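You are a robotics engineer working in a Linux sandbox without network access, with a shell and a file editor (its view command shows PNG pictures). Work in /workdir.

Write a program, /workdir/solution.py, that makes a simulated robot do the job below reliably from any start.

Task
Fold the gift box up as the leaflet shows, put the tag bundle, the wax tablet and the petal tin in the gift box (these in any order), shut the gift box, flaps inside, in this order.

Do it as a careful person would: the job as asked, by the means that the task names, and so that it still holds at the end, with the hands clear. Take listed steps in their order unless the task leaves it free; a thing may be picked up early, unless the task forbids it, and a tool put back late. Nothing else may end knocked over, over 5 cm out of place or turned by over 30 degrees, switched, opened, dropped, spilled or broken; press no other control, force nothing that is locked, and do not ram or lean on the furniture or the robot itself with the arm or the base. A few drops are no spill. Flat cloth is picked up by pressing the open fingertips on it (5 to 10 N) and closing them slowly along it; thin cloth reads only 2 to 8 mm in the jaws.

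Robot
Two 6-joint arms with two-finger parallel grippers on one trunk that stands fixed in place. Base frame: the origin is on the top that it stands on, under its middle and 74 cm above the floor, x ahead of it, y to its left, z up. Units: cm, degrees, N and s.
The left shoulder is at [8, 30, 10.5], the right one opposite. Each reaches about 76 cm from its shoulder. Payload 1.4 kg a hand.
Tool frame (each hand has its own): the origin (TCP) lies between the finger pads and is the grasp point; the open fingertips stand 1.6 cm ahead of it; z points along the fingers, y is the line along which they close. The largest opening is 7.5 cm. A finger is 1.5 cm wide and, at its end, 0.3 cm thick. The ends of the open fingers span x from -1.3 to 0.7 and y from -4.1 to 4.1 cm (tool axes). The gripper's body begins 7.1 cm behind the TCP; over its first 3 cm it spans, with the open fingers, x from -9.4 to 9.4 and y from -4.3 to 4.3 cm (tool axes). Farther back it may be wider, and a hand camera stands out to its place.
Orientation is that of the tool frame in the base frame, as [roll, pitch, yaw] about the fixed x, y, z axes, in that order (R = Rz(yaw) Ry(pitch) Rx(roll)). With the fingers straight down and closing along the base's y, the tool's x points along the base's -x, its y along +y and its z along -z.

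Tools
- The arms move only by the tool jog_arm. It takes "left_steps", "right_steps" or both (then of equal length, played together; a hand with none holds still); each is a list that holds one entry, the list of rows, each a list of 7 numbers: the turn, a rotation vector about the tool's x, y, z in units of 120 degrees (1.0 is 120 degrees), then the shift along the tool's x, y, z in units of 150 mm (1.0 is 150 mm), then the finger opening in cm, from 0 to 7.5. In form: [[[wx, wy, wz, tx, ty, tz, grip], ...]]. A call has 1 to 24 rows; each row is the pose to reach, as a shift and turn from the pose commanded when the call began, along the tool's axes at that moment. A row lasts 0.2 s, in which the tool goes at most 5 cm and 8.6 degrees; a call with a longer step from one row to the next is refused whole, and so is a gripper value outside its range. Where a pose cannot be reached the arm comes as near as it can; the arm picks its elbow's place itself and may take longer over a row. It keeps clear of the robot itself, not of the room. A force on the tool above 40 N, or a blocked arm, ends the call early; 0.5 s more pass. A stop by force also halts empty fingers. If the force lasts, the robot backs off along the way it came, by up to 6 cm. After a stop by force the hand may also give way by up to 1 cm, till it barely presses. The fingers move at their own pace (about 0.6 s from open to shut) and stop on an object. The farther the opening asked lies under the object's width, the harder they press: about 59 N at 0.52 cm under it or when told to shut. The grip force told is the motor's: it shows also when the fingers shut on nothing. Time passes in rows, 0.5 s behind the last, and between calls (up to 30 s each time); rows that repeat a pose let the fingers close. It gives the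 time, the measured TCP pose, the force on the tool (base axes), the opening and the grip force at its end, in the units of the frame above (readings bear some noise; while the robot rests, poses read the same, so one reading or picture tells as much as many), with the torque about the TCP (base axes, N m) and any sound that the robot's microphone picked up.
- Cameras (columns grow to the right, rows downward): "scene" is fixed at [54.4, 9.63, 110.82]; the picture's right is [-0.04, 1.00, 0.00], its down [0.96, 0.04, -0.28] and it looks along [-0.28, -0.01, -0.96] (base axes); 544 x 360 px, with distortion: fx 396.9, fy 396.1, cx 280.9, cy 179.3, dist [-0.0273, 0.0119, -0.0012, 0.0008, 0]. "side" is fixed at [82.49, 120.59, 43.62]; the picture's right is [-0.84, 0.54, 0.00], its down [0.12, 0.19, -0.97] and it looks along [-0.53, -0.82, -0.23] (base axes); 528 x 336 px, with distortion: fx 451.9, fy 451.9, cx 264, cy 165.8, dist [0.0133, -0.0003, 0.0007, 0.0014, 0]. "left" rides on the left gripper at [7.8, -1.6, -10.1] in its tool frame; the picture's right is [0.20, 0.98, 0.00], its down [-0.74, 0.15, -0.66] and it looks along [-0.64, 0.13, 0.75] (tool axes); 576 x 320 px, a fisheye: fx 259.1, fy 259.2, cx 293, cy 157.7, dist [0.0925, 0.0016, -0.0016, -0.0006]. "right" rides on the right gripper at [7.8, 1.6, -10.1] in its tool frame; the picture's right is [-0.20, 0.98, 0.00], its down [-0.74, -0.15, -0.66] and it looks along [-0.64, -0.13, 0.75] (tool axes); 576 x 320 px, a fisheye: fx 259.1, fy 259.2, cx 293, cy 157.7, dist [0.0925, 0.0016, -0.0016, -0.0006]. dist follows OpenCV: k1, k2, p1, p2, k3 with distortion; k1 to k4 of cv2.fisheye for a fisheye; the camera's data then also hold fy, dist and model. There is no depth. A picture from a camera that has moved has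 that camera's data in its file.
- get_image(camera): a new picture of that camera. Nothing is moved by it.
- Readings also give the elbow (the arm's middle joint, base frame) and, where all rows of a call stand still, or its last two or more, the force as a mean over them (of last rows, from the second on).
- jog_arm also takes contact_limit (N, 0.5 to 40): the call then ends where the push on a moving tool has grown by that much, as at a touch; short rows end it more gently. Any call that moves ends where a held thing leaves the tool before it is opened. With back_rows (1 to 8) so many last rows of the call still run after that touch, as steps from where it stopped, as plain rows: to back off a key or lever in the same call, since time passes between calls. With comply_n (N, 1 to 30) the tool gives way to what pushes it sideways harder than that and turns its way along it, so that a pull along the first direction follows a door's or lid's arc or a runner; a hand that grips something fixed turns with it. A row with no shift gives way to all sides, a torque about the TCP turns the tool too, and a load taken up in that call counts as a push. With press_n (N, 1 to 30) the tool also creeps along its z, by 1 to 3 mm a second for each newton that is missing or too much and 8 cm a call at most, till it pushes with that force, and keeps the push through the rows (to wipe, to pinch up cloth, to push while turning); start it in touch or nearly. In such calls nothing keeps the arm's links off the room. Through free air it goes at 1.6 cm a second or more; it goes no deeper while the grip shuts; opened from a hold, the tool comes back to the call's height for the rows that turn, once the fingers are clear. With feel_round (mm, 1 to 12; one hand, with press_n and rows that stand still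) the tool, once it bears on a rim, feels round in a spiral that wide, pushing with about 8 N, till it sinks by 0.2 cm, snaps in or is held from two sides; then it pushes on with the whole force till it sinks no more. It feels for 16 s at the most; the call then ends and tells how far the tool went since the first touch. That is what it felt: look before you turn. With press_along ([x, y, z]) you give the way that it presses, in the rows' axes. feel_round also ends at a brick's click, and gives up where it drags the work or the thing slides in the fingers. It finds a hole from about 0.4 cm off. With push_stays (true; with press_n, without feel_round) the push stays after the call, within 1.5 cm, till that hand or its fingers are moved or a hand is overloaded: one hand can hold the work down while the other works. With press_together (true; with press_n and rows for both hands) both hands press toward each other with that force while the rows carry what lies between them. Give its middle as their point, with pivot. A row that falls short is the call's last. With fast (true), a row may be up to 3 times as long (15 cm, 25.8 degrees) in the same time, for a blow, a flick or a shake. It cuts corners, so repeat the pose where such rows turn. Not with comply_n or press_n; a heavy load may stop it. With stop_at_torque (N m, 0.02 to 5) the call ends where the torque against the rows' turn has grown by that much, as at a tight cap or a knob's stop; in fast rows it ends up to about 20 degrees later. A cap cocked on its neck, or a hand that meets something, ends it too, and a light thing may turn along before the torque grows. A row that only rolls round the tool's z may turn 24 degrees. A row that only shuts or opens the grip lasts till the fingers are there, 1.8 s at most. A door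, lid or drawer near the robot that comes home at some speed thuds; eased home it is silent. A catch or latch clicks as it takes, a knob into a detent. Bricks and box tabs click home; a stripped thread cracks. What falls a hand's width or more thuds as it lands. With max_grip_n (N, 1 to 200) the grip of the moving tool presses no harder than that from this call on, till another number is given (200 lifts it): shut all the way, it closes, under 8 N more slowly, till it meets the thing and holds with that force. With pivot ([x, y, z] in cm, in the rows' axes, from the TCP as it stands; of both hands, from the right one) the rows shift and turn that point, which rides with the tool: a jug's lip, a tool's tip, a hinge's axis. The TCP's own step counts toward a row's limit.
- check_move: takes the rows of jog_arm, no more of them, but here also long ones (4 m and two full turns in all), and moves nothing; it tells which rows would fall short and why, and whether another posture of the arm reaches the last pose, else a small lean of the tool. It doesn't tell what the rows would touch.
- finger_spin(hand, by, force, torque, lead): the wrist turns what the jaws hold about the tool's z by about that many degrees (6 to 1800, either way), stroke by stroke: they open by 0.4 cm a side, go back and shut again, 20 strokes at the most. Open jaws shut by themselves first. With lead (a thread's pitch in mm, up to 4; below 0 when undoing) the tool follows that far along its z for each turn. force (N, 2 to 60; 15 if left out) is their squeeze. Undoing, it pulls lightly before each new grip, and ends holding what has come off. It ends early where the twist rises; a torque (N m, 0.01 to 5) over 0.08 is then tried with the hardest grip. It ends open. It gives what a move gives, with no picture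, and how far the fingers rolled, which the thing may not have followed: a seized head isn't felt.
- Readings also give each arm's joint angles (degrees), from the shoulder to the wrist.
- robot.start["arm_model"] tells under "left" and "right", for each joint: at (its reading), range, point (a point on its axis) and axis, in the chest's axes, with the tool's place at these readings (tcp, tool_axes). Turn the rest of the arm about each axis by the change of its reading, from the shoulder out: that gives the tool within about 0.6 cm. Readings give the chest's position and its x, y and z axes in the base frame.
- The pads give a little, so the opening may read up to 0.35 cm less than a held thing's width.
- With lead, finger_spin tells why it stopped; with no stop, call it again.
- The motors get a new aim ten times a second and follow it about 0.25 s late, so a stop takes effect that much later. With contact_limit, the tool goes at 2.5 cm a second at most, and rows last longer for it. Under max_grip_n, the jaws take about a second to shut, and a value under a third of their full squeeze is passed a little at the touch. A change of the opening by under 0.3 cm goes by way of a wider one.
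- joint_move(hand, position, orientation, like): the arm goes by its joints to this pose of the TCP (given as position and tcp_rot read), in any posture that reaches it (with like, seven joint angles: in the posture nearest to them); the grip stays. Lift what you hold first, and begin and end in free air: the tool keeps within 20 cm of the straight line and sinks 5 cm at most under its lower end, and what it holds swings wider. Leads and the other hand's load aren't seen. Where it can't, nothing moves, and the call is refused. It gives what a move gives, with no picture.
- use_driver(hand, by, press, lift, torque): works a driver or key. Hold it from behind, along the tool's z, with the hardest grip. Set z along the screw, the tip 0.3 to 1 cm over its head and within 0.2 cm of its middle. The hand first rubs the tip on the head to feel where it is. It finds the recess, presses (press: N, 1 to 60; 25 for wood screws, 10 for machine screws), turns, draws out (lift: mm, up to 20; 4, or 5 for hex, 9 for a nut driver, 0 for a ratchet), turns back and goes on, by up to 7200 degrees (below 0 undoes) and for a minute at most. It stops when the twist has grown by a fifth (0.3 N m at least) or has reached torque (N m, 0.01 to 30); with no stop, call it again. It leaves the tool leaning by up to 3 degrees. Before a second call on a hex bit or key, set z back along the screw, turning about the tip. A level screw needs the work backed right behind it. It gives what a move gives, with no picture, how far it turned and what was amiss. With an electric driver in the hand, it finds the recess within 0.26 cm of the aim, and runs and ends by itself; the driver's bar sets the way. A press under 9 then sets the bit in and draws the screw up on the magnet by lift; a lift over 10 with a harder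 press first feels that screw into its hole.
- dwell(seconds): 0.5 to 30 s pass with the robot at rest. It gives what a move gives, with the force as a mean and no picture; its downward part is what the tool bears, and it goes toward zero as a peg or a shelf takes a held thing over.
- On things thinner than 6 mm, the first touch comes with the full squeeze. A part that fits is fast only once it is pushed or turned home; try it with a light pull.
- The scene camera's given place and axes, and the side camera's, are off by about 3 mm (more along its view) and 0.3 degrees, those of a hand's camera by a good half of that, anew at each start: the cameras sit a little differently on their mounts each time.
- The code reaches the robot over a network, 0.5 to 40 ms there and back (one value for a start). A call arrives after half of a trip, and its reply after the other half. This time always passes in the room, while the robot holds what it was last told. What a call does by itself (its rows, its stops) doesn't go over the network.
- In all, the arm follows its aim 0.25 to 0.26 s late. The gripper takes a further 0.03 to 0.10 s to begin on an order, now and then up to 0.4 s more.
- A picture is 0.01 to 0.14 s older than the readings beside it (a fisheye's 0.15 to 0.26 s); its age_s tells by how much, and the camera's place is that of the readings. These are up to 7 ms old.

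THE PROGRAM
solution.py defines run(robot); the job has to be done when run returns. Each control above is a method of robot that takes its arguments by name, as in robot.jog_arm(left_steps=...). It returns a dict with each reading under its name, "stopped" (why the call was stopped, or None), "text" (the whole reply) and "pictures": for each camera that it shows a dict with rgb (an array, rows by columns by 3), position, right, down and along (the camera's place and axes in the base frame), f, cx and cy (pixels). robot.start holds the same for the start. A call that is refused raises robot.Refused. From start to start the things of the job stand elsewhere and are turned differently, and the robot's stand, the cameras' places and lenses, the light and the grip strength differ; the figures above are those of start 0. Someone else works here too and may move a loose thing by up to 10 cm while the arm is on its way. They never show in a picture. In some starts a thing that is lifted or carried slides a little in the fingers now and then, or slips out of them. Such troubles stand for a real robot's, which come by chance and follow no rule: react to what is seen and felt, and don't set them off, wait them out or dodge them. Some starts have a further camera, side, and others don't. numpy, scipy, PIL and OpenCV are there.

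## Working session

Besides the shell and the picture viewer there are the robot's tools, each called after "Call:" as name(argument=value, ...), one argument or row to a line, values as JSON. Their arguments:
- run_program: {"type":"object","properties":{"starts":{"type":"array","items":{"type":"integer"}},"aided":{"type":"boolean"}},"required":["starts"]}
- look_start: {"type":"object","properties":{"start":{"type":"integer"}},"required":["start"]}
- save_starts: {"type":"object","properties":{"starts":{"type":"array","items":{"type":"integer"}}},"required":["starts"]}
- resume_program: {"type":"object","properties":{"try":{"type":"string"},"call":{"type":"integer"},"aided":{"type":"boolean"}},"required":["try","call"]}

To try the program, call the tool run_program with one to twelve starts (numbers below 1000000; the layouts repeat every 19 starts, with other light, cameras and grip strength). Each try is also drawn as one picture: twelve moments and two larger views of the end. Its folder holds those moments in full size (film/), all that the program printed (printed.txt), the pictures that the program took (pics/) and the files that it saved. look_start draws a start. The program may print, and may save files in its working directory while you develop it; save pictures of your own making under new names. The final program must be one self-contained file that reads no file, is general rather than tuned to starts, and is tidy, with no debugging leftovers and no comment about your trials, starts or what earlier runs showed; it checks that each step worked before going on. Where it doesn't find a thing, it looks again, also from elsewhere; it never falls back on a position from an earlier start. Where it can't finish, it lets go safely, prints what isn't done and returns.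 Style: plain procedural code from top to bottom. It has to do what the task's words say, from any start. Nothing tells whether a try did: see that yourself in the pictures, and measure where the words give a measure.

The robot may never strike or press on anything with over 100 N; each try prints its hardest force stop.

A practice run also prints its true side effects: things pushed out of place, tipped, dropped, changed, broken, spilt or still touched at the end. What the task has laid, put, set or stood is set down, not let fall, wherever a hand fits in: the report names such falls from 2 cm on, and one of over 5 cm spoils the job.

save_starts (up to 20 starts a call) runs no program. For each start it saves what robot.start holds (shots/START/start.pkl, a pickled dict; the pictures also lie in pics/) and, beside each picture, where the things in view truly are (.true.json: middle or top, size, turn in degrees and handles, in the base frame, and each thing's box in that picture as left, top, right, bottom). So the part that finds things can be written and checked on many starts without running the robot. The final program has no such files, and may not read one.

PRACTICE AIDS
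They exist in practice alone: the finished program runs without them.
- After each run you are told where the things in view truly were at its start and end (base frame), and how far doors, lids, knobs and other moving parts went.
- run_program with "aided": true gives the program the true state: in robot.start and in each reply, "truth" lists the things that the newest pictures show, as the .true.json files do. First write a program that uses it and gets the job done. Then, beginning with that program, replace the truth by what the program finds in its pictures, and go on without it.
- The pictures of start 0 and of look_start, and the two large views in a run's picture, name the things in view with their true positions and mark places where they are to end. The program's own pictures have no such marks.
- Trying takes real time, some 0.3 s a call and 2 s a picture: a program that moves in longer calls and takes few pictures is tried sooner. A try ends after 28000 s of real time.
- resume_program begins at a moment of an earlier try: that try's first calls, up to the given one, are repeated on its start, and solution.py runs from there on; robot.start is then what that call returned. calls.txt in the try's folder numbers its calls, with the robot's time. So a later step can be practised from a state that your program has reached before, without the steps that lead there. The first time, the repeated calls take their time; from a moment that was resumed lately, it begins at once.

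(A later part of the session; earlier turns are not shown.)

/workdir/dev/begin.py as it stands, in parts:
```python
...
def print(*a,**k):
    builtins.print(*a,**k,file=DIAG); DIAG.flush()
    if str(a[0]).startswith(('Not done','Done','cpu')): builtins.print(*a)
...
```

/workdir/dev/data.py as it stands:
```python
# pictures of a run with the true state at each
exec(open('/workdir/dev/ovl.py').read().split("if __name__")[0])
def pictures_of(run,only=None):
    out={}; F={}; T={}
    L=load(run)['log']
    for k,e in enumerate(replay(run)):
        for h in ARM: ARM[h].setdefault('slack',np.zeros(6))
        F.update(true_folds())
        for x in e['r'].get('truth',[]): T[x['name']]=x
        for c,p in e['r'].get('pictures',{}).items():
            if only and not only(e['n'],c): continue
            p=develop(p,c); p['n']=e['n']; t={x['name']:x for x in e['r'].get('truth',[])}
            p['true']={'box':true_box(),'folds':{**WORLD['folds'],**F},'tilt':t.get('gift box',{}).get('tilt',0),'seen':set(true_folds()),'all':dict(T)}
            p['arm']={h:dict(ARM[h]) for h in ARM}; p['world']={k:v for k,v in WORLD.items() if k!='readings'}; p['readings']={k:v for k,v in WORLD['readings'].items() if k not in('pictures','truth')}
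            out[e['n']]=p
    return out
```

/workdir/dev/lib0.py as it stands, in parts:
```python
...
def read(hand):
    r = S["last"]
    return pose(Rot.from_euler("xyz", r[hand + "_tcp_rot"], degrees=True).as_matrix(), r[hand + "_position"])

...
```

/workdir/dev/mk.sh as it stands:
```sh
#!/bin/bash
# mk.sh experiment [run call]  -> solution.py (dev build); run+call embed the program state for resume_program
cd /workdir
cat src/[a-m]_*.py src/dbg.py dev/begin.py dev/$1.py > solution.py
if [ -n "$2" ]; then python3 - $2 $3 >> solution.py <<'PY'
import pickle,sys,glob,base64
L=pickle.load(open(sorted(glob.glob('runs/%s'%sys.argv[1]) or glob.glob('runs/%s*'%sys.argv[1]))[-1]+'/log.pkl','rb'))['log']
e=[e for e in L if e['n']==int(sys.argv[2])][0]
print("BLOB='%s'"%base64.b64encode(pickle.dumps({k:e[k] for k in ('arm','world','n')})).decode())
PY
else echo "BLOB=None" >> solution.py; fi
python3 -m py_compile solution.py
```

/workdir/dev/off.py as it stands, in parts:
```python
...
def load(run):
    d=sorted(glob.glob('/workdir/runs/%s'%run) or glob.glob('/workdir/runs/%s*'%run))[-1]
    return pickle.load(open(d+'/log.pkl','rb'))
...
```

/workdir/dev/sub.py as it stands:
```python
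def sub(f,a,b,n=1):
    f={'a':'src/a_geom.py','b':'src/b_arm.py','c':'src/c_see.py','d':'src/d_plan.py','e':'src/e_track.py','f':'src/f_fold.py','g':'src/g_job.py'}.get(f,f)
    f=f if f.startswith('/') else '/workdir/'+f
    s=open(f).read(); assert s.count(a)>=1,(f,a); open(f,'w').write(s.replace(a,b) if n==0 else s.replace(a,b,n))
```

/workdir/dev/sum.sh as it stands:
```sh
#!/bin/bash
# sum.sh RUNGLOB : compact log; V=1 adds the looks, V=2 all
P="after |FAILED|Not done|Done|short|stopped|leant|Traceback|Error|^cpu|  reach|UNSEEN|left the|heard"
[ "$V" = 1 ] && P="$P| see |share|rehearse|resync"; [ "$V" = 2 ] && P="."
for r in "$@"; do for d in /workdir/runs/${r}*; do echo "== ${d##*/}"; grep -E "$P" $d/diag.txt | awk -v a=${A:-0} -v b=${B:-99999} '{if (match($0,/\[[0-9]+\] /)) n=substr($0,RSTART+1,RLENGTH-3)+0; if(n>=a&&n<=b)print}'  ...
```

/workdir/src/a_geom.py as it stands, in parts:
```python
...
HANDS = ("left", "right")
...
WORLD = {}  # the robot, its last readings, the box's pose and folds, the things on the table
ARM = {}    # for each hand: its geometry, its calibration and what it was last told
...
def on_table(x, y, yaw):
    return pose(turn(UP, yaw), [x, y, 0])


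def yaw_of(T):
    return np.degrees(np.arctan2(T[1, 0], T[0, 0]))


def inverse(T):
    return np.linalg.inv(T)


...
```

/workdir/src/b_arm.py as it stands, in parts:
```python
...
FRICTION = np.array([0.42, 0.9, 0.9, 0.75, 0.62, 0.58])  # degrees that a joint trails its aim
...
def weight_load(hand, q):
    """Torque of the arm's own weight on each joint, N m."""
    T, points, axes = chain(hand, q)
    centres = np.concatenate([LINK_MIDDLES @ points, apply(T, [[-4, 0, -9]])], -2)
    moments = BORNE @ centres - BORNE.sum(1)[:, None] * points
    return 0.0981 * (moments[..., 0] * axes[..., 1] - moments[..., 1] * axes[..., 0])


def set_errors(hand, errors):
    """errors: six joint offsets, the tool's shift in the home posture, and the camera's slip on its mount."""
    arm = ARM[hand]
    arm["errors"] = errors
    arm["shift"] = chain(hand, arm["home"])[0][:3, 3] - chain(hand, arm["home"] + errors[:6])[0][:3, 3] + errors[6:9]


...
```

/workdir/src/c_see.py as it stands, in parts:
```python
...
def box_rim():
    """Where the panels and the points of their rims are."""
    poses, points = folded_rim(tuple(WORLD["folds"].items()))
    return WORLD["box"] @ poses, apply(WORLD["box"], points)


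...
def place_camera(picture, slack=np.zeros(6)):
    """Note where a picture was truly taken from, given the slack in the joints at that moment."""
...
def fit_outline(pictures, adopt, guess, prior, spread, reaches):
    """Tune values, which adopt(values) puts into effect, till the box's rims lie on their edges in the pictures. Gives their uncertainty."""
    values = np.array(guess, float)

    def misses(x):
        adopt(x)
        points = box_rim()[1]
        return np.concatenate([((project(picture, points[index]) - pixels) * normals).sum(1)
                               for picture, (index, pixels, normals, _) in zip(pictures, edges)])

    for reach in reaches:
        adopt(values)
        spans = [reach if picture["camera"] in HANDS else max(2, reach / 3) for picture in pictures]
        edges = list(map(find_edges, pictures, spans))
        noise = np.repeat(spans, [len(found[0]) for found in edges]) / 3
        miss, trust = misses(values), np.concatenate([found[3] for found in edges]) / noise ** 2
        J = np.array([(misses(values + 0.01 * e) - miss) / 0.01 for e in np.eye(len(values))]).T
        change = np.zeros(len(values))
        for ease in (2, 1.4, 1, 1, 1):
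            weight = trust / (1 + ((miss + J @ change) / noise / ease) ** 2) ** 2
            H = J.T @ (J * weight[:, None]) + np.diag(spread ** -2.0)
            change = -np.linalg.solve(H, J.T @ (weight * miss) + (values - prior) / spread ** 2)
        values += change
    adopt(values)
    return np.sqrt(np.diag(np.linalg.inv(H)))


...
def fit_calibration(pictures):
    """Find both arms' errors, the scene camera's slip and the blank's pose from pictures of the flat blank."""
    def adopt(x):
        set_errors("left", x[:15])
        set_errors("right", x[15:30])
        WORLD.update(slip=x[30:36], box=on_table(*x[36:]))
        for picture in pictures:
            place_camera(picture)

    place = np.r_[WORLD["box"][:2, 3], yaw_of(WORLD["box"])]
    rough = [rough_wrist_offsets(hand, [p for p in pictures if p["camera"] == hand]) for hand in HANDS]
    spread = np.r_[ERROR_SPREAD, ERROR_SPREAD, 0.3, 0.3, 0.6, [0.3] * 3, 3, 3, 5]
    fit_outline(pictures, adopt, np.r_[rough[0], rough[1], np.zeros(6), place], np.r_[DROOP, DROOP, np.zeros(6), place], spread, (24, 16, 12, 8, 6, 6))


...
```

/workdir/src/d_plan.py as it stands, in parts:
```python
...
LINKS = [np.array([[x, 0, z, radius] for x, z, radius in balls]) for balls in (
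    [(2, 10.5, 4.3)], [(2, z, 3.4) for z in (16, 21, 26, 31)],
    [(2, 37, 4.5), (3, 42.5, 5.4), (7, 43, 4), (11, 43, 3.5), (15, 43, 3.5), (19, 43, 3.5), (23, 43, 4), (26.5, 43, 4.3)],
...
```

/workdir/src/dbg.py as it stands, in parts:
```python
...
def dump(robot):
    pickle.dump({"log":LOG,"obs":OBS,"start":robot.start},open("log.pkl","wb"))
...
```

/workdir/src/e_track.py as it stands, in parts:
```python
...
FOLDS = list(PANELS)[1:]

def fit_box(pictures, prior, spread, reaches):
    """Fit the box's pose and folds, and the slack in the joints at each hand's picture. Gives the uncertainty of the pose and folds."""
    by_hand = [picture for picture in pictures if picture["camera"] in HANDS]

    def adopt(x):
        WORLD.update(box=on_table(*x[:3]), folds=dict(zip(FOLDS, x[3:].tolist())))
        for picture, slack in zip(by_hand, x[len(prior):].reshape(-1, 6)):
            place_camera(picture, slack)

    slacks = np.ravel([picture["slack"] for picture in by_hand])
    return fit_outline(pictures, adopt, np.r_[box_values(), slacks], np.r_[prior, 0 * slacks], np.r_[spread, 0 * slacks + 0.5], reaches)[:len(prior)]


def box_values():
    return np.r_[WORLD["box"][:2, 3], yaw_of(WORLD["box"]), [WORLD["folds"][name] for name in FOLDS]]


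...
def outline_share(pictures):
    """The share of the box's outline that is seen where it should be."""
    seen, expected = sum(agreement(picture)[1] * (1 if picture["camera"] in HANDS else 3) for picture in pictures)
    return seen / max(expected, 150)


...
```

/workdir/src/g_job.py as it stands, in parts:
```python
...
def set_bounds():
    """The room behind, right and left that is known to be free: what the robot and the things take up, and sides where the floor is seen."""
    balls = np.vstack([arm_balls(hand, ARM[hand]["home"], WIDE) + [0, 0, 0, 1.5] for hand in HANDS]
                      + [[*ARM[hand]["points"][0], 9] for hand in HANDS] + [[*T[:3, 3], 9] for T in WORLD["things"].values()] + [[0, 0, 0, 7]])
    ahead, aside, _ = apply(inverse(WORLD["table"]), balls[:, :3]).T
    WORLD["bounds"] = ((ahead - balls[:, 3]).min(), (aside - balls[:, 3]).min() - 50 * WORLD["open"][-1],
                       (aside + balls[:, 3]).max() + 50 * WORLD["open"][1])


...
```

View /workdir/v/a.png

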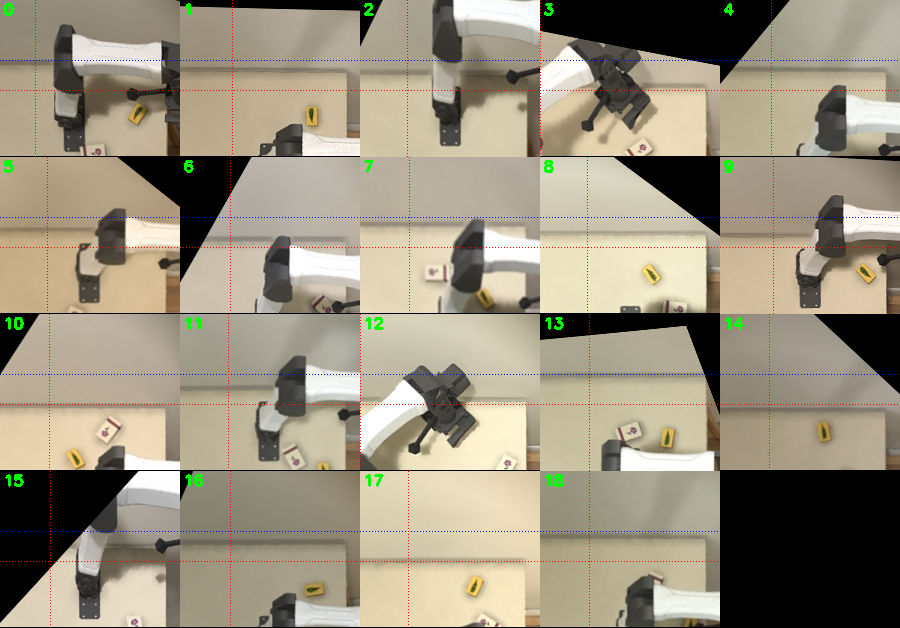

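```bash
cd /workdir && export OMP_NUM_THREADS=1 OPENBLAS_NUM_THREADS=1; python3 - <<'EOF'
exec(open('dev/sub.py').read())
sub('g','[[*T[:3, 3], 9] for T in','[[*T[:3, 3], 13.5] for T in')
sub('d','[(2, 10.5, 4.3)]','[(2, 10.5, 4.8)]')
sub('c','''    """Tune values, which adopt(values) puts into effect, till the box's rims lie on their edges in the pictures. Gives their uncertainty."""
    values = np.array(guess, float)

    def misses(x):
        adopt(x)
        points = box_rim()[1]
''','''    """Tune values, which adopt(values) puts into effect, and the slack in the joints at each hand's picture,
    till the box's rims lie on their edges in the pictures."""
    slacks = np.ravel([picture["slack"] for picture in pictures if picture["camera"] in HANDS])
    values, prior, spread = np.r_[guess, slacks], np.r_[prior, 0 * slacks], np.r_[spread, 0 * slacks + slack]

    def apply_values(x):
        adopt(x[:len(guess)])
        each = iter(x[len(guess):].reshape(-1, 6))
        for picture in pictures:
            place_camera(picture, next(each) if picture["camera"] in HANDS else np.zeros(6))

    def misses(x):
        apply_values(x)
        points = box_rim()[1]
''')
sub('c','prior, spread, reaches):','prior, spread, slack, reaches):')
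sub('c','''    for reach in reaches:
        adopt(values)
''','''    for reach in reaches:
        apply_values(values)
''')
sub('c','''        values += change
    adopt(values)
    return np.sqrt(np.diag(np.linalg.inv(H)))
''','''        values = values + change
    apply_values(values)
''')
sub('c','''        WORLD.update(slip=x[30:36], box=on_table(*x[36:]))
        for picture in pictures:
            place_camera(picture)
''','''        WORLD.update(slip=x[30:36], box=on_table(*x[36:]))
''')
sub('c','spread, (24, 16, 12, 8, 6, 6))','spread, 0.3, (24, 16, 12, 8, 5, 4))')
s=open('src/e_track.py').read()
a=s.index('def fit_box('); b=s.index('def box_values')
s=s[:a]+'''def fit_box(pictures, prior, spread, reaches):
    """Fit the box's pose and folds to the pictures."""
    def adopt(x):
        WORLD.update(box=on_table(*x[:3]), folds=dict(zip(FOLDS, x[3:].tolist())))

    fit_outline(pictures, adopt, box_values(), prior, spread, 0.5, reaches)


'''+s[b:]
open('src/e_track.py','w').write(s)
EOF
cat > dev/cal.py <<'EOF'
import sys; A=sys.argv[1:]; sys.argv=['x']
exec(open('/workdir/dev/data.py').read())
rows=[]
for run in A:
    run,*rng=run.split(':'); a,b=map(int,rng) if rng else (0,50)
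    P=list(pictures_of(run,lambda n,c:a<=n<=b).values()); L=load(run)['log']
    for h in HANDS: ARM[h]['slack']=np.zeros(6); set_errors(h,np.zeros(15))
    WORLD.update(slip=np.zeros(6),folds=dict.fromkeys(FOLDS,0.),box=P[0]['world']['box']); t=time.time()
    P=[p for p in P if p['camera'] in HANDS]+[p for p in P if p['camera']=='scene'][-3:]
    fit_calibration(P); D=inverse(P[-1]['true']['box'])@WORLD['box']
    print(run,len(P),'%.0fs min %.2f box %.2f %.2f %.1f'%(time.time()-t,min(outline_share([p]) for p in P),D[0,3],D[1,3],yaw_of(D)),ARM['left']['errors'][:9],'rms slack',np.sqrt(np.mean([p['slack']**2 for p in P[:-3]],0)))
    rows+=[(run,p['camera'],p['joints'],p['slack'],weight_load(p['camera'],p['joints']),p['arm'][p['camera']]['lead']/FRICTION) for p in P[:-3]]
pickle.dump(rows,open('/tmp/rows.pkl','wb'))
EOF
python3 dev/cal.py 047_start0:0:45 047_start0:46:87 047_start7:0:42 | sed 's/  */ /g'; dev/mk.sh all; (python3 dev/dry.py 13 7 10 1 3 12 4 8 9 11 14 15 16 17 18 2 5 6 0 > /tmp/dry.txt 2>&1 &)
```

```text
047_start0 15 5s min 0.89 box 0.13 0.13 -0.0 [-0.24 -0.01 0. -6.03 0.31 1.4 0.13 -0.03 -0.45] rms slack [0.12 0.11 0.19 0.17 0.21 0.16]
047_start0 15 5s min 0.97 box 0.16 0.16 0.1 [-0.15 0.12 -0.08 -5.71 0.48 1.37 0.12 -0.03 -0.51] rms slack [0.12 0.12 0.07 0.16 0.14 0.2 ]
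047_start7 15 5s min 0.83 box 0.21 -0.18 0.0 [ 0.21 -0.05 -0.08 1.56 3.04 -6.37 -0.15 0.07 -0.5 ] rms slack [0.11 0.08 0.11 0.08 0.17 0.1 ]
```

Call:
run_program(
  starts=[7,0,2,5],
  aided=true,
)

```text
start 7: the program ran to its end; ended at 1406 s after 490 calls; force stops 0; side effects: none; picture: runs/048_start7/film.png
truly, at the start (base frame, cm): gift box middle [20.1, -8.2, 0.2], turned 94.0 degrees; tag bundle middle [2.4, -47.6, 0.8], turned 89.0 degrees; gift box inside top [19.9, -8.2, 0.3], turned 94.0 degrees; wax tablet middle [18.2, -39.2, 0.8], turned -31.0 degrees; petal tin middle [16.9, 18.8, 0.9], turned 73.0 degrees; gift box left front ear middle [29.5, -18.8, 0.2], turned to -0.0 degrees (shut 90.0, open 0.0); gift box left side middle [20.8, -19.4, 0.2], turned to 0.0 degrees (shut 90.0, open 0.0); gift box inner wall middle [33.4, -7.2, 0.2], turned to -0.0 degrees (shut 90.0, open 0.0); gift box wall top middle [30.9, -7.4, 0.2], turned to -0.0 degrees (shut 90.0, open 0.0); gift box front wall middle [28.5, -7.6, 0.2], turned to -0.0 degrees (shut 90.0, open 0.0); gift box right front ear middle [27.9, 3.7, 0.2], turned to -0.0 degrees (shut 90.0, open 0.0); gift box left back ear middle [12.5, -20.0, 0.2], turned to 0.0 degrees (shut 90.0, open 0.0); gift box right side middle [19.3, 3.1, 0.2], turned to 0.0 degrees (shut 90.0, open 0.0); gift box back wall middle [11.7, -8.7, 0.2], turned to -0.0 degrees (shut 90.0, open 0.0); gift box left lid wing middle [4.2, -19.6, 0.2], turned to 0.0 degrees (shut 90.0, open 0.0); gift box right back ear middle [10.9, 2.5, 0.2], turned to 0.0 degrees (shut 90.0, open 0.0)
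truly, at the end (base frame, cm): gift box middle [22.2, -5.9, 0.2], turned 6.0 degrees; tag bundle middle [27.1, -5.6, 1.1], turned -174.0 degrees; gift box inside top [22.1, -5.8, 0.3], turned 6.0 degrees; wax tablet middle [16.9, -6.7, 1.1], turned -172.0 degrees; gift box wall top middle [22.8, -11.9, 4.5], turned to 76.0 degrees (shut 90.0, open 0.0); gift box front wall middle [22.9, -12.2, 2.3], turned to 89.5 degrees (shut 90.0, open 0.0); gift box inner wall middle [22.8, -11.5, 2.5], turned to 102.8 degrees (shut 90.0, open 0.0); gift box lid flap middle [22.7, -11.0, 2.8], turned to 86.7 degrees (shut 90.0, open 0.0); gift box right side middle [31.3, -4.9, 2.3], turned to 89.7 degrees (shut 90.0, open 0.0); gift box right lid wing middle [30.8, -4.5, 2.9], turned to 87.5 degrees (shut 90.0, open 0.0); gift box lid middle [22.1, -5.2, 4.5], turned to 92.7 degrees (shut 90.0, open 0.0); gift box left front ear middle [16.4, -12.6, 2.3], turned to 89.6 degrees (shut 90.0, open 0.0); gift box right back ear middle [28.2, 0.7, 2.3], turned to 89.3 degrees (shut 90.0, open 0.0); gift box back wall middle [21.4, 0.4, 2.3], turned to 87.0 degrees (shut 90.0, open 0.0); gift box left lid wing middle [13.4, -6.5, 2.9], turned to 87.5 degrees (shut 90.0, open 0.0); gift box left side middle [13.1, -7.0, 2.3], turned to 89.7 degrees (shut 90.0, open 0.0)
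truly, parts that move: gift box left front ear turns from 90 (shut) to 0 (open) degrees: -0 at the start, -10.7 to 140.5 on the way, 89.6 at the end; gift box left side turns from 90 (shut) to 0 (open) degrees: 0 at the start, 0 to 139.5 on the way, 89.7 at the end; gift box inner wall turns from 90 (shut) to 0 (open) degrees: -0 at the start, -0 to 110.2 on the way, 102.8 at the end; gift box wall top turns from 90 (shut) to 0 (open) degrees: -0 at the start, -0 to 98.3 on the way, 76 at the end; gift box front wall turns from 90 (shut) to 0 (open) degrees: -0 at the start, -0.2 to 91.9 on the way, 89.5 at the end; gift box right front ear turns from 90 (shut) to 0 (open) degrees: -0 at the start, -11.3 to 139.9 on the way, 89.5 at the end; gift box left back ear turns from 90 (shut) to 0 (open) degrees: 0 at the start, -10.7 to 139.9 on the way, 89.3 at the end; gift box right side turns from 90 (shut) to 0 (open) degrees: 0 at the start, 0 to 139.8 on the way, 89.7 at the end
Done: the gift box is folded, packed and shut.
cpu 350 calls 490 time 1406

start 0: the program ran to its end; ended at 1233 s after 455 calls; force stops 0; side effects: none; picture: runs/048_start0/film.png
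truly, at the start (base frame, cm): gift box middle [18.3, 0.5, 0.2], turned 89.0 degrees; tag bundle middle [12.6, -19.4, 0.8], turned -97.0 degrees; gift box inside top [18.2, 0.5, 0.3], turned 89.0 degrees; wax tablet middle [27.2, -32.1, 0.8], turned 33.0 degrees; petal tin middle [31.2, 24.4, 0.9], turned -63.0 degrees; gift box right front ear middle [27.2, 11.7, 0.2], turned to -0.0 degrees (shut 90.0, open 0.0); gift box left front ear middle [26.8, -10.9, 0.2], turned to -0.0 degrees (shut 90.0, open 0.0); gift box right side middle [18.5, 11.8, 0.2], turned to 0.0 degrees (shut 90.0, open 0.0); gift box left side middle [18.1, -10.8, 0.2], turned to 0.0 degrees (shut 90.0, open 0.0); gift box inner wall middle [31.7, 0.3, 0.2], turned to 0.0 degrees (shut 90.0, open 0.0); gift box wall top middle [29.2, 0.3, 0.2], turned to -0.0 degrees (shut 90.0, open 0.0); gift box front wall middle [26.8, 0.4, 0.2], turned to -0.0 degrees (shut 90.0, open 0.0); gift box right back ear middle [10.2, 12.0, 0.2], turned to 0.0 degrees (shut 90.0, open 0.0); gift box left back ear middle [9.8, -10.6, 0.2], turned to 0.0 degrees (shut 90.0, open 0.0); gift box back wall middle [9.9, 0.7, 0.2], turned to -0.0 degrees (shut 90.0, open 0.0); gift box right lid wing middle [1.9, 11.1, 0.2], turned to 0.0 degrees (shut 90.0, open 0.0)
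truly, at the end (base frame, cm): gift box middle [49.2, 17.2, -67.7], turned 17.0 degrees; tag bundle middle [12.6, -19.4, 0.8], turned -97.0 degrees; gift box inside top [49.2, 17.1, -67.9], turned 17.0 degrees; wax tablet middle [27.2, -32.1, 0.8], turned 33.0 degrees; petal tin middle [31.3, 24.4, 0.9], turned -63.0 degrees
truly, parts that move: gift box right front ear turns from 90 (shut) to 0 (open) degrees: -0 at the start, -18.7 to 140.2 on the way, 83.3 at the end; gift box left front ear turns from 90 (shut) to 0 (open) degrees: -0 at the start, -19 to 140.6 on the way, 84 at the end; gift box right side turns from 90 (shut) to 0 (open) degrees: 0 at the start, 0 to 142.6 on the way, 82 at the end; gift box left side turns from 90 (shut) to 0 (open) degrees: 0 at the start, 0 to 142.7 on the way, 67.8 at the end; gift box inner wall turns from 90 (shut) to 0 (open) degrees: 0 at the start, -1.7 to 127.5 on the way, 18.8 at the end; gift box wall top turns from 90 (shut) to 0 (open) degrees: -0 at the start, -0.6 to 60.2 on the way, 10.8 at the end; gift box front wall turns from 90 (shut) to 0 (open) degrees: -0 at the start, -0.4 to 92.8 on the way, 75.2 at the end; gift box right back ear turns from 90 (shut) to 0 (open) degrees: 0 at the start, -18.6 to 140.2 on the way, 82.4 at the end
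Not done: could not see what came of trying to lock the inner wall.
cpu 387 calls 455 time 1233

start 2: the program ran to its end; ended at 930 s after 314 calls; force stops 0; side effects: none; picture: runs/048_start2/film.png
truly, at the start (base frame, cm): gift box middle [16.7, 13.4, 0.2], turned 93.0 degrees; tag bundle middle [22.4, -10.7, 0.8], turned -106.0 degrees; gift box inside top [16.6, 13.4, 0.3], turned 93.0 degrees; wax tablet middle [0.9, -9.8, 0.8], turned -106.0 degrees; petal tin middle [17.5, 41.4, 0.9], turned -114.0 degrees; gift box right front ear middle [24.8, 25.1, 0.2], turned to -0.0 degrees (shut 90.0, open 0.0); gift box inner wall middle [30.1, 14.0, 0.2], turned to -0.0 degrees (shut 90.0, open 0.0); gift box wall top middle [27.6, 13.9, 0.2], turned to -0.0 degrees (shut 90.0, open 0.0); gift box front wall middle [25.2, 13.8, 0.2], turned to -0.0 degrees (shut 90.0, open 0.0); gift box right side middle [16.2, 24.7, 0.2], turned to 0.0 degrees (shut 90.0, open 0.0); gift box left front ear middle [25.9, 2.5, 0.2], turned to -0.0 degrees (shut 90.0, open 0.0); gift box right back ear middle [7.9, 24.3, 0.2], turned to 0.0 degrees (shut 90.0, open 0.0); gift box left side middle [17.3, 2.1, 0.2], turned to 0.0 degrees (shut 90.0, open 0.0); gift box back wall middle [8.3, 13.0, 0.2], turned to -0.0 degrees (shut 90.0, open 0.0); gift box right lid wing middle [-0.3, 22.9, 0.2], turned to 0.0 degrees (shut 90.0, open 0.0); gift box left back ear middle [8.9, 1.7, 0.2], turned to 0.0 degrees (shut 90.0, open 0.0)
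truly, at the end (base frame, cm): gift box middle [20.4, -8.1, 0.2], turned 4.0 degrees; tag bundle middle [23.5, -25.3, 0.8], turned -76.0 degrees; gift box inside top [20.4, -8.0, 0.3], turned 4.0 degrees; wax tablet middle [0.9, -9.8, 0.8], turned -106.0 degrees; petal tin middle [17.5, 41.4, 0.9], turned -114.0 degrees; gift box right front ear middle [27.3, -13.5, 2.4], turned to 89.5 degrees (shut 90.0, open 0.0); gift box right lid wing middle [28.1, 7.0, 6.6], turned to 86.0 degrees (shut 90.0, open 0.0); gift box lid flap middle [18.7, 13.3, 8.8], turned to -0.5 degrees (shut 90.0, open 0.0); gift box wall top middle [20.9, -14.1, 4.5], turned to 78.8 degrees (shut 90.0, open 0.0); gift box right side middle [29.6, -7.4, 2.3], turned to 88.9 degrees (shut 90.0, open 0.0); gift box front wall middle [20.9, -14.4, 2.3], turned to 89.4 degrees (shut 90.0, open 0.0); gift box inner wall middle [20.8, -13.7, 2.5], turned to 100.1 degrees (shut 90.0, open 0.0); gift box lid middle [19.2, 6.8, 5.1], turned to -0.2 degrees (shut 90.0, open 0.0); gift box left front ear middle [14.4, -14.5, 2.4], turned to 89.5 degrees (shut 90.0, open 0.0); gift box right back ear middle [26.7, -1.4, 2.3], turned to 83.1 degrees (shut 90.0, open 0.0); gift box left side middle [11.2, -8.8, 2.3], turned to 88.9 degrees (shut 90.0, open 0.0)
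truly, parts that move: gift box right front ear turns from 90 (shut) to 0 (open) degrees: -0 at the start, -14.3 to 140.3 on the way, 89.5 at the end; gift box inner wall turns from 90 (shut) to 0 (open) degrees: -0 at the start, -0 to 110.5 on the way, 100.1 at the end; gift box wall top turns from 90 (shut) to 0 (open) degrees: -0 at the start, -0 to 97.3 on the way, 78.8 at the end; gift box front wall turns from 90 (shut) to 0 (open) degrees: -0 at the start, -0.3 to 91.6 on the way, 89.4 at the end; gift box right side turns from 90 (shut) to 0 (open) degrees: 0 at the start, 0 to 141.2 on the way, 88.9 at the end; gift box left front ear turns from 90 (shut) to 0 (open) degrees: -0 at the start, -10.1 to 140.4 on the way, 89.5 at the end; gift box right back ear turns from 90 (shut) to 0 (open) degrees: 0 at the start, -14.3 to 139.5 on the way, 83.1 at the end; gift box left side turns from 90 (shut) to 0 (open) degrees: 0 at the start, 0 to 139.2 on the way, 88.9 at the end
Not done: could not turn a wing in.
cpu 220 calls 314 time 930

start 5: the program ran to its end; ended at 1435 s after 458 calls; force stops 0; side effects: none; picture: runs/048_start5/film.png
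truly, at the start (base frame, cm): gift box middle [18.8, 7.8, 0.2], turned 93.0 degrees; tag bundle middle [0.9, -14.5, 0.8], turned -157.0 degrees; gift box inside top [18.6, 7.8, 0.3], turned 93.0 degrees; wax tablet middle [25.7, -12.2, 0.8], turned 90.0 degrees; petal tin middle [24.8, 28.4, 0.9], turned 87.0 degrees; gift box right front ear middle [26.9, 19.4, 0.2], turned to -0.0 degrees (shut 90.0, open 0.0); gift box inner wall middle [32.1, 8.3, 0.2], turned to -0.0 degrees (shut 90.0, open 0.0); gift box wall top middle [29.7, 8.2, 0.2], turned to -0.0 degrees (shut 90.0, open 0.0); gift box right side middle [18.3, 19.1, 0.2], turned to 0.0 degrees (shut 90.0, open 0.0); gift box front wall middle [27.2, 8.1, 0.2], turned to -0.0 degrees (shut 90.0, open 0.0); gift box left front ear middle [27.9, -3.1, 0.2], turned to -0.0 degrees (shut 90.0, open 0.0); gift box right back ear middle [9.9, 18.7, 0.2], turned to 0.0 degrees (shut 90.0, open 0.0); gift box left side middle [19.3, -3.5, 0.2], turned to 0.0 degrees (shut 90.0, open 0.0); gift box back wall middle [10.3, 7.4, 0.2], turned to -0.0 degrees (shut 90.0, open 0.0); gift box left back ear middle [10.9, -3.9, 0.2], turned to 0.0 degrees (shut 90.0, open 0.0); gift box right lid wing middle [1.7, 17.3, 0.2], turned to 0.0 degrees (shut 90.0, open 0.0)
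truly, at the end (base frame, cm): gift box middle [19.2, -8.0, 0.2], turned -150.0 degrees; tag bundle middle [0.9, -14.5, 0.8], turned -157.0 degrees; gift box inside top [19.3, -8.1, 0.3], turned -150.0 degrees; wax tablet middle [23.9, -30.0, 0.8], turned 90.0 degrees; petal tin middle [24.8, 28.4, 0.9], turned 87.0 degrees; gift box lid flap middle [28.4, -23.8, 11.3], turned to 71.6 degrees (shut 90.0, open 0.0); gift box left lid wing middle [33.6, -15.3, 7.6], turned to 85.5 degrees (shut 90.0, open 0.0); gift box lid middle [26.4, -20.3, 6.2], turned to 0.2 degrees (shut 90.0, open 0.0); gift box right lid wing middle [18.3, -24.1, 7.6], turned to 84.9 degrees (shut 90.0, open 0.0); gift box left back ear middle [28.2, -9.9, 2.3], turned to 83.5 degrees (shut 90.0, open 0.0); gift box back wall middle [23.2, -14.9, 1.5], turned to 36.9 degrees (shut 90.0, open 0.0); gift box right back ear middle [16.4, -16.7, 2.3], turned to 83.5 degrees (shut 90.0, open 0.0); gift box left side middle [27.1, -3.3, 2.3], turned to 88.7 degrees (shut 90.0, open 0.0); gift box right side middle [11.2, -12.6, 2.3], turned to 88.7 degrees (shut 90.0, open 0.0); gift box left front ear middle [21.8, 0.4, 2.4], turned to 89.5 degrees (shut 90.0, open 0.0); gift box wall top middle [16.2, -2.8, 4.5], turned to 81.4 degrees (shut 90.0, open 0.0)
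truly, parts that move: gift box right front ear turns from 90 (shut) to 0 (open) degrees: -0 at the start, -11.3 to 140.2 on the way, 89.5 at the end; gift box inner wall turns from 90 (shut) to 0 (open) degrees: -0 at the start, -0 to 109.6 on the way, 97.5 at the end; gift box wall top turns from 90 (shut) to 0 (open) degrees: -0 at the start, -0 to 98.3 on the way, 81.4 at the end; gift box right side turns from 90 (shut) to 0 (open) degrees: 0 at the start, 0 to 139.8 on the way, 88.7 at the end; gift box front wall turns from 90 (shut) to 0 (open) degrees: -0 at the start, -0.2 to 91.8 on the way, 89.4 at the end; gift box left front ear turns from 90 (shut) to 0 (open) degrees: -0 at the start, -8.3 to 140.1 on the way, 89.5 at the end; gift box right back ear turns from 90 (shut) to 0 (open) degrees: 0 at the start, -11.2 to 139.7 on the way, 83.5 at the end; gift box left side turns from 90 (shut) to 0 (open) degrees: 0 at the start, 0 to 138.4 on the way, 88.7 at the end
Not done: could not put the tag bundle in.
cpu 341 calls 458 time 1435
```

```bash
cd /workdir; grep -E "RESULT|Not done" /tmp/dry.txt | sed -E 's/.*(Not done.*)/\1/' | tr '\n' ';'; echo; dev/sum.sh 048_start0 | cut -c1-130
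```

```text
Not done: could not put the tag bundle in.;RESULT 13 91s 251;RESULT 7 130s 310;RESULT 10 141s 317;RESULT 1 117s 311;RESULT 3 52s 293;Not done: could not put the petal tin in.;RESULT 12 100s 269;RESULT 4 126s 329;RESULT 8 98s 309;RESULT 9 111s 305;Not done: could not put the tag bundle in.;RESULT 11 85s 247;RESULT 14 97s 316;Not done: could not move the wax tablet aside.;RESULT 15 110s 192;RESULT 16 96s 317;RESULT 17 88s 317;Not done: could not put the tag bundle in.;RESULT 18 98s 249;RESULT 2 99s 316;RESULT 5 94s 321;RESULT 6 99s 318;RESULT 0 71s 305;
== 048_start0
[61] move: box(-.0 -.1 -.1)
[81] raise a side: box(-.1 -.2 -.1) S+=39
[101] raise a side: box(-.1 -.2 -.0) FE+=-7 BE+=-7 
[122] raise a side: box(-.1 -.2 -.1) FE+=-7 FE-=-7 BE+=-7 BE-=-7 
[143] turn an ear in: box(-.0 -.1 -.1) FE-=-7 BE+=-7 BE-=-7 
[166] turn an ear in: FE-=-7 BE-=-7 
[186] turn an ear in: box(-.0 -.1 .1) BE-=-7 
[209] turn an ear in: box(-.1 -.2 -.0) 
[230] raise front wall: box(-.0 -.2 -.2) FW=52 WT=1 IW=1
 [242] stopped in row 1 (left hand): arm was blocked; commanded pose is now measured one
 FAILED
[255] crease front wall's top: FW=52 WT=4 IW=27
[279] crease front wall's top: FW=52 WT=5 IW=41
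 [300] stopped in row 3 (right hand): held thing left tool; commanded pose is now measured one
 [304] stopped in row 2 (right hand): held thing left tool; commanded pose is now measured one
 [314] stopped in row 2 (right hand): held thing left tool; commanded pose is now measured one
[332] lock inner wall: box(-.2 -.2 .2) FW=53 WT=34 IW=71
 FAILED
[357] lock inner wall: box(-.1 -.1 -.2) FW=53 WT=13 IW=70
 FAILED
[383] lock inner wall: box(-.1 -.3 -.4) FW=53 WT=18 IW=71
 [396] stopped in row 1 (left hand): held thing left tool; commanded pose is now measured one
 [398] stopped in row 1 (left hand): held thing left tool; commanded pose is now measured one
 FAILED
 [409] stopped in row 16 (left hand): held thing left tool; commanded pose is now measured one
 [410] heard: thud
[413] see UNSEEN FW,WT,IW .15 sll(-.3 .1 -.3) slr(-.0 -.6 -.6) ERR box(11.76 -18.94 67.0)
[433] see UNSEEN FW,WT,IW .00 ERR box(11.76 -18.94 67.0)
[455] see UNSEEN FW,WT,IW .00 ERR box(11.76 -18.94 67.0)
[455] lock inner wall: box(12.8 18.2 -67.0) tilt166
Not done: could not see what came of trying to lock inner wall.
cpu 387 calls 455 time 1233
```

```bash
cd /workdir; V=2 A=62 B=101 W=170 dev/sum.sh 048_start0; V=2 A=230 B=332 W=170 dev/sum.sh 048_start0
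```

```text
== 048_start0
[66] see .99 sll(-.2 -.1 -.2) slr(.0 -.0 .2) ERR box(.01 .15 .1)
[68] 4: box(-.0 -.1 -.1) S+=12 | l tip(4.1 12.7 -.9) d(-.4 .2 -1.1) F(-1 0 -6)
[69] 5: box(-.0 -.1 -.1) S+=35 | l tip(4.1 12.4 1.3) d(-.3 .3 -.5) F(-2 2 -7)
[70] 6: box(.0 -.1 -.3) S+=59 | l tip(4.1 11.1 2.6) d(-.3 .2 -.4) F(-2 3 -8)
[71] 7: box(.1 -.2 -.6) S+=46 | l tip(4.7 8.8 4.5) d(.4 -.6 1.1) F(-0 0 -2)
[72] 8: box(.1 -.2 -.6) S+=39 | l tip(4.3 7.2 3.7) d(.0 -.9 .7) F(-0 1 3)
[73] 10: box(.1 -.2 -.6) | l tip(3.9 6.3 .2) d(-.4 -.5 -1.9) F(-1 0 2)
[75] 14: box(.1 -.2 -.8) | l tip(4.2 11.7 6.9) d(.0 -.1 -.1) F(-1 -0 -3)
[81] see S+ .99 S+=45 sll(-.0 -.1 .1) slr(-.0 -.2 -.3) ERR box(.12 .19 .1) S+ 45/39
[81] raise a side: box(-.1 -.2 -.1) S+=39
PLAN raise a side .71 | l az-70 dip45 cam-170 | r az48 dip62 cam-132 | gap 8.9
[86] see .98 sll(-.0 .1 -.2) slr(.1 -.0 .3) ERR box(.17 .20 .1)
[88] 4: box(-.2 -.2 -.1) | l tip(4.5 12.5 .1) d(-.1 -.1 -.1) F(5 0 -2)
[89] 5: box(-.2 -.2 -.1) S+=47 | l tip(4.6 11.9 1.9) d(.1 -.3 .1) F(1 1 -4)
[90] 6: box(-.2 -.2 -.1) S+=62 | l tip(4.6 11.2 2.7) d(.0 .2 -.2) F(-1 3 -6)
[91] 7: box(-.2 -.2 -.1) | l tip(4.6 9.5 3.3) d(-.0 .2 -.1) F(-0 4 -3)
[92] 8: box(-.2 -.2 -.1) S+=110 | l tip(4.5 8.2 3.1) d(-.1 .2 .0) F(0 4 4)
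[93] 10: box(-.2 -.2 -.1) FE+=-6 BE+=-6 S+=138 | l tip(4.5 6.8 2.1) d(-.1 -.1 -.0) F(2 6 9)
[95] 14: box(-.1 -.3 -.6) FE+=-7 BE+=-7 | l tip(4.7 11.9 6.9) d(.3 .1 -.1) F(-1 -2 -4)
[101] see S+ .99 S+=85 sll(.1 -.0 .2) slr(-.0 -.1 -.1) ERR box(.12 .17 .0) FE+ -0/-7 BE+ 0/-7
[101] raise a side: box(-.1 -.2 -.0) FE+=-7 BE+=-7 
PLAN raise a side .62 | r az90 dip52 cam180 table 1.5 | l az-1 dip62 cam179 | gap 7.6
== 048_start0
[230] see FW,WT .97 FW=50 WT=9 sll(-.2 -.3 .1) slr(-.2 -.0 -.2) ERR box(.00 .21 .2) WT 9/1
[230] raise front wall: box(-.0 -.2 -.2) FW=52 WT=1 IW=1
PLAN crease front wall's top 2.08 | l az-90 dip45 cam90 palm .9 fingers .7 | r az6 dip62 cam-174 | gap 2.9
[235] see .96 sll(.0 -.0 .1) slr(-.1 .1 .2) ERR box(.05 .21 .0) WT 9/1
[237] 3: box(-.1 -.2 -.0) FW=74 WT=3 | l tip(7.8 5.1 7.0) d(1.1 -.1 .4) F(9 0 3) w1.99
[238] 4: box(-.1 -.2 -.0) WT=10 IW=9 | l tip(7.5 5.1 7.1) d(.9 -.1 .6) F(7 -1 4) w0.21
[239] 5: box(-.1 -.2 -.0) FW=80 WT=14 IW=14 | l tip(6.3 5.2 7.1) d(.4 .0 .6) F(3 1 9) w0.21
[240] 6: box(-.1 -.2 -.0) FW=79 IW=32 | l tip(5.7 5.3 6.8) d(.5 .1 .5) F(3 2 8) w0.21
[241] 7: box(-.1 -.2 -.0) FW=81 WT=16 IW=47 | l tip(5.0 5.3 6.3) d(.4 .0 .5) F(-0 4 11) w0.21
 [242] stopped in row 1 (left hand): arm was blocked; commanded pose is now measured one
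[242] 8: box(-.1 -.3 -.0) FW=74 IW=57 | l tip(5.6 5.1 6.4) d(.0 .0 .0) F(-0 -1 1) w0.21
 FAILED
 resync right [ .1 .07 .75 1.23 1.66 -.33]
[255] see WT,IW .95 WT=38 IW=-6 sll(-.1 .1 -.1) slr(-.1 -.0 -.1) ERR box(.05 .10 .2) IW -6/27 WT 38/4
[255] crease front wall's top: FW=52 WT=4 IW=27
PLAN crease front wall's top 1.77 | r az90 dip60 cam-90 | l az-38 dip62 cam-169 fingers .9 | gap 1.9
[260] see .96 slr(.0 .2 .2) sll(-.2 -.1 .1) ERR box(.00 .13 .1) IW -6/27 WT 37/4
[262] 3: box(-.0 -.1 -.1) FW=65 WT=5 IW=29 | r tip(7.1 -1.9 6.5) d(.5 -.0 -.0) F(8 3 2) w2.01
[263] 4: box(-.0 -.1 -.1) FW=73 WT=1 IW=19 | r tip(7.5 -1.9 6.7) d(.9 -.0 .2) F(5 -0 -0) w0.20
[264] 5: box(-.0 -.2 -.2) FW=78 WT=5 IW=26 | r tip(6.4 -1.9 6.6) d(.5 -.1 .2) F(6 2 4) w0.20
[265] 6: box(-.0 -.2 -.2) FW=87 WT=7 IW=32 | r tip(5.1 -1.9 6.5) d(-.0 -.0 .3) F(5 3 6) w0.20
[266] 7: box(-.0 -.2 -.2) FW=90 WT=10 IW=42 | r tip(4.4 -1.8 6.1) d(-.2 .0 .3) F(1 -3 10) w0.20
[267] 8: box(-.0 -.2 -.2) FW=83 WT=13 IW=51 | r tip(5.0 -1.8 6.0) d(-.1 .0 .3) F(0 -2 10) w0.20
[268] 9: box(-.0 -.2 -.3) FW=76 WT=15 IW=59 | r tip(5.5 -1.8 5.8) d(-.1 .0 .4) F(2 -1 10) w0.20
[269] 10: box(-.0 -.2 -.3) FW=69 IW=70 | r tip(6.1 -1.7 5.6) d(-.0 .1 .4) F(1 -2 10) w0.20
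[271] 13: box(.0 -.3 -1.0) FW=56 WT=6 IW=43 | r tip(8.4 -1.9 6.0) d(.3 -.3 .2) F(-6 -6 0) w0.20
[272] 14: box(.0 -.3 -1.0) FW=53 WT=5 IW=41 | r tip(8.1 -1.7 6.0) d(-.0 -.1 .2) F(-5 -6 -2) w1.99
[273] 15: box(.0 -.3 -1.0) FW=52 | r tip(7.1 -3.9 9.3) d(-.1 -.1 -.3) F(-2 -0 -3) w1.99
[279] see WT,IW .89 WT=40 IW=7 slr(-.0 .1 .3) sll(-.4 .1 -.5) ERR box(.08 .12 .0) IW 7/41 WT 40/5
[279] crease front wall's top: FW=52 WT=5 IW=41
PLAN lock inner wall 2.66 | r az90 dip66 cam-90 joints 1.1 palm .3 fingers 1.4 | l az-3 dip50 cam71 | gap 2.9
[285] see .87 slr(-.1 .2 .3) sll(-.0 .2 -.3) ERR box(.11 .11 .4) IW 8/41 WT 41/5
[287] 4: FW=91 WT=7 IW=46 | r tip(7.2 -2.0 6.6) d(-.2 -.2 -.1) F(9 4 3) w5.00
[288] 5: FE+=104 FE-=105 FW=92 WT=13 IW=62 | r tip(6.3 -2.0 6.1) d(.3 -.1 .2) F(10 3 4) w4.96
[289] 6: box(-.1 -.1 -.6) FE+=107 FE-=108 WT=17 IW=80 | r tip(5.5 -1.9 5.0) d(.3 -.1 .2) F(8 2 8) w4.96
[290] 7: box(-.1 -.1 -.6) FE-=106 IW=83 | r tip(5.3 -1.9 4.7) d(.1 -.1 .9) F(5 -2 18) w4.52
[291] 8: FE+=106 WT=16 IW=85 | r tip(4.9 -2.0 4.5) d(-.1 -.1 1.7) F(3 -2 23) w3.72
[292] 9: FE-=105 IW=87 | r tip(4.6 -2.2 4.0) d(-.6 -.3 2.1) F(-1 -4 27) w3.01
[293] 10: FW=90 WT=29 IW=127 | r tip(5.2 -2.0 .4) d(-.3 -.1 -1.0) F(-0 -1 10) w2.27
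[294] 11: WT=34 IW=128 | r tip(5.3 -1.9 .5) d(-.3 -.0 -.6) F(-7 -6 1) w1.89
[295] 12: WT=52 IW=124 | r tip(5.8 -2.0 .6) d(-.2 -.1 -.6) F(-4 -1 -5) w0.99
[296] 13: WT=56 IW=122 | r tip(5.7 -1.8 .7) d(.1 .1 -.5) F(6 2 -4) w0.97
[297] 14: box(-.1 -.2 -.4) WT=58 | r tip(5.9 -1.9 .6) d(-.5 -.1 -.6) F(-8 -4 -5) w0.85
[298] 15: box(-.1 -.2 -.4) | r tip(5.8 -1.7 .8) d(-.2 .1 -.4) F(4 3 -5) w0.90
[299] 16: box(-.1 -.2 -.4) WT=57 | r tip(5.8 -2.1 .3) d(-.2 -.3 -.4) F(2 3 13) w0.99
 [300] stopped in row 3 (right hand): held thing left tool; commanded pose is now measured one
[301] 17: box(-.0 -.2 -.4) WT=59 IW=120 | r tip(5.7 -2.2 .1) d(-.4 -.4 -.4) F(-4 -0 18) w0.93
[302] 18: box(-.0 -.2 -.4) | r tip(5.7 -1.8 .6) d(-.2 -.0 -.0) F(6 4 3) w0.93
[303] 19: box(-.0 -.2 -.4) FW=86 WT=43 IW=97 | r tip(4.6 -1.8 .7) d(-.1 -.0 -.4) F(7 4 2) w3.61
 [304] stopped in row 2 (right hand): held thing left tool; commanded pose is now measured one
[305] 20: box(-.0 -.2 -.6) FW=90 WT=47 IW=122 | r tip(5.5 -2.0 .6) d(-.1 -.2 -.5) F(-7 -4 -4) w1.57
[306] 21: box(-.0 -.2 -.8) WT=57 | r tip(5.9 -2.0 .6) d(-.1 -.2 -.6) F(-9 -4 0) w0.84
[307] 22: box(-.0 -.2 -.8) | r tip(5.7 -1.8 .7) d(.2 -.0 -.5) F(3 -1 -0) w0.84
[308] 23: box(-.0 -.2 -.6) WT=58 | r tip(5.9 -2.0 .6) d(-.5 -.2 -.6) F(-10 -5 -0) w0.84
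[309] 24: box(-.0 -.2 -.6) WT=54 IW=123 | r tip(5.6 -1.8 .8) d(-.3 -.0 -.4) F(1 1 -1) w1.02
[310] 25: box(-.0 -.2 -.6) WT=59 IW=120 | r tip(5.8 -2.1 .3) d(-.1 -.3 -.4) F(3 4 14) w0.91
[311] 26: box(-.0 -.2 -.6) | r tip(5.8 -2.1 .2) d(-.3 -.4 -.3) F(-4 -0 18) w0.91
[312] 27: box(-.0 -.2 -.6) | r tip(5.7 -1.8 .6) d(-.2 -.1 .0) F(6 3 3) w0.91
[313] 28: box(-.0 -.2 -.6) FW=85 WT=43 IW=96 | r tip(4.7 -1.7 1.1) d(-.0 .1 .0) F(6 4 1) w3.63
 [314] stopped in row 2 (right hand): held thing left tool; commanded pose is now measured one
[315] 29: FW=90 WT=46 IW=120 | r tip(5.5 -1.9 .9) d(-.1 -.1 -.1) F(-7 -5 -2) w1.81
[316] 30: WT=57 IW=122 | r tip(5.9 -1.9 .9) d(-.0 -.1 -.3) F(-8 -4 -1) w0.83
[317] 31: WT=58 IW=121 | r tip(5.7 -1.7 1.0) d(.2 .2 -.2) F(9 5 1) w0.83
[318] 32: | r tip(5.9 -2.0 .9) d(-.4 -.1 -.3) F(-9 -4 -0) w0.83
[319] 33: WT=54 IW=123 | r tip(5.7 -1.8 1.0) d(-.2 .1 -.1) F(0 1 -0) w1.01
[320] 34: box(-.0 -.1 -.6) WT=59 IW=120 | r tip(5.8 -2.0 .5) d(-.1 -.2 -.2) F(-1 2 12) w0.93
[321] 35: box(-.0 -.2 -.6) | r tip(5.7 -2.1 .2) d(-.4 -.3 -.3) F(-5 -2 17) w0.92
[322] 36: box(-.0 -.2 -.6) WT=60 | r tip(5.8 -1.7 .6) d(-.1 .1 -.0) F(6 4 3) w0.92
[323] 37: box(-.0 -.2 -.6) FW=88 WT=49 IW=107 | r tip(5.5 -2.0 .8) d(-.4 -.3 -.5) F(-3 -1 -4) w3.01
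[324] 38: box(-.1 -.3 -1.0) FW=53 WT=34 IW=71 | r tip(6.2 -1.4 9.0) d(.2 .3 .1) F(2 1 -1) w3.06
 resync left [-.01 -.19 -.1 -1.91 1.2 .76]
[332] see FW,WT,IW .97 FW=55 WT=35 IW=68 slr(.0 .3 .3) sll(-.1 .6 -.5) ERR box(.17 .16 -.2)
[332] lock inner wall: box(-.2 -.2 .2) FW=53 WT=34 IW=71
PLAN lock inner wall 2.05 | l az-90 dip54 cam90 fingers 1.0 | r az12 dip62 cam-60 | gap 2.1
```

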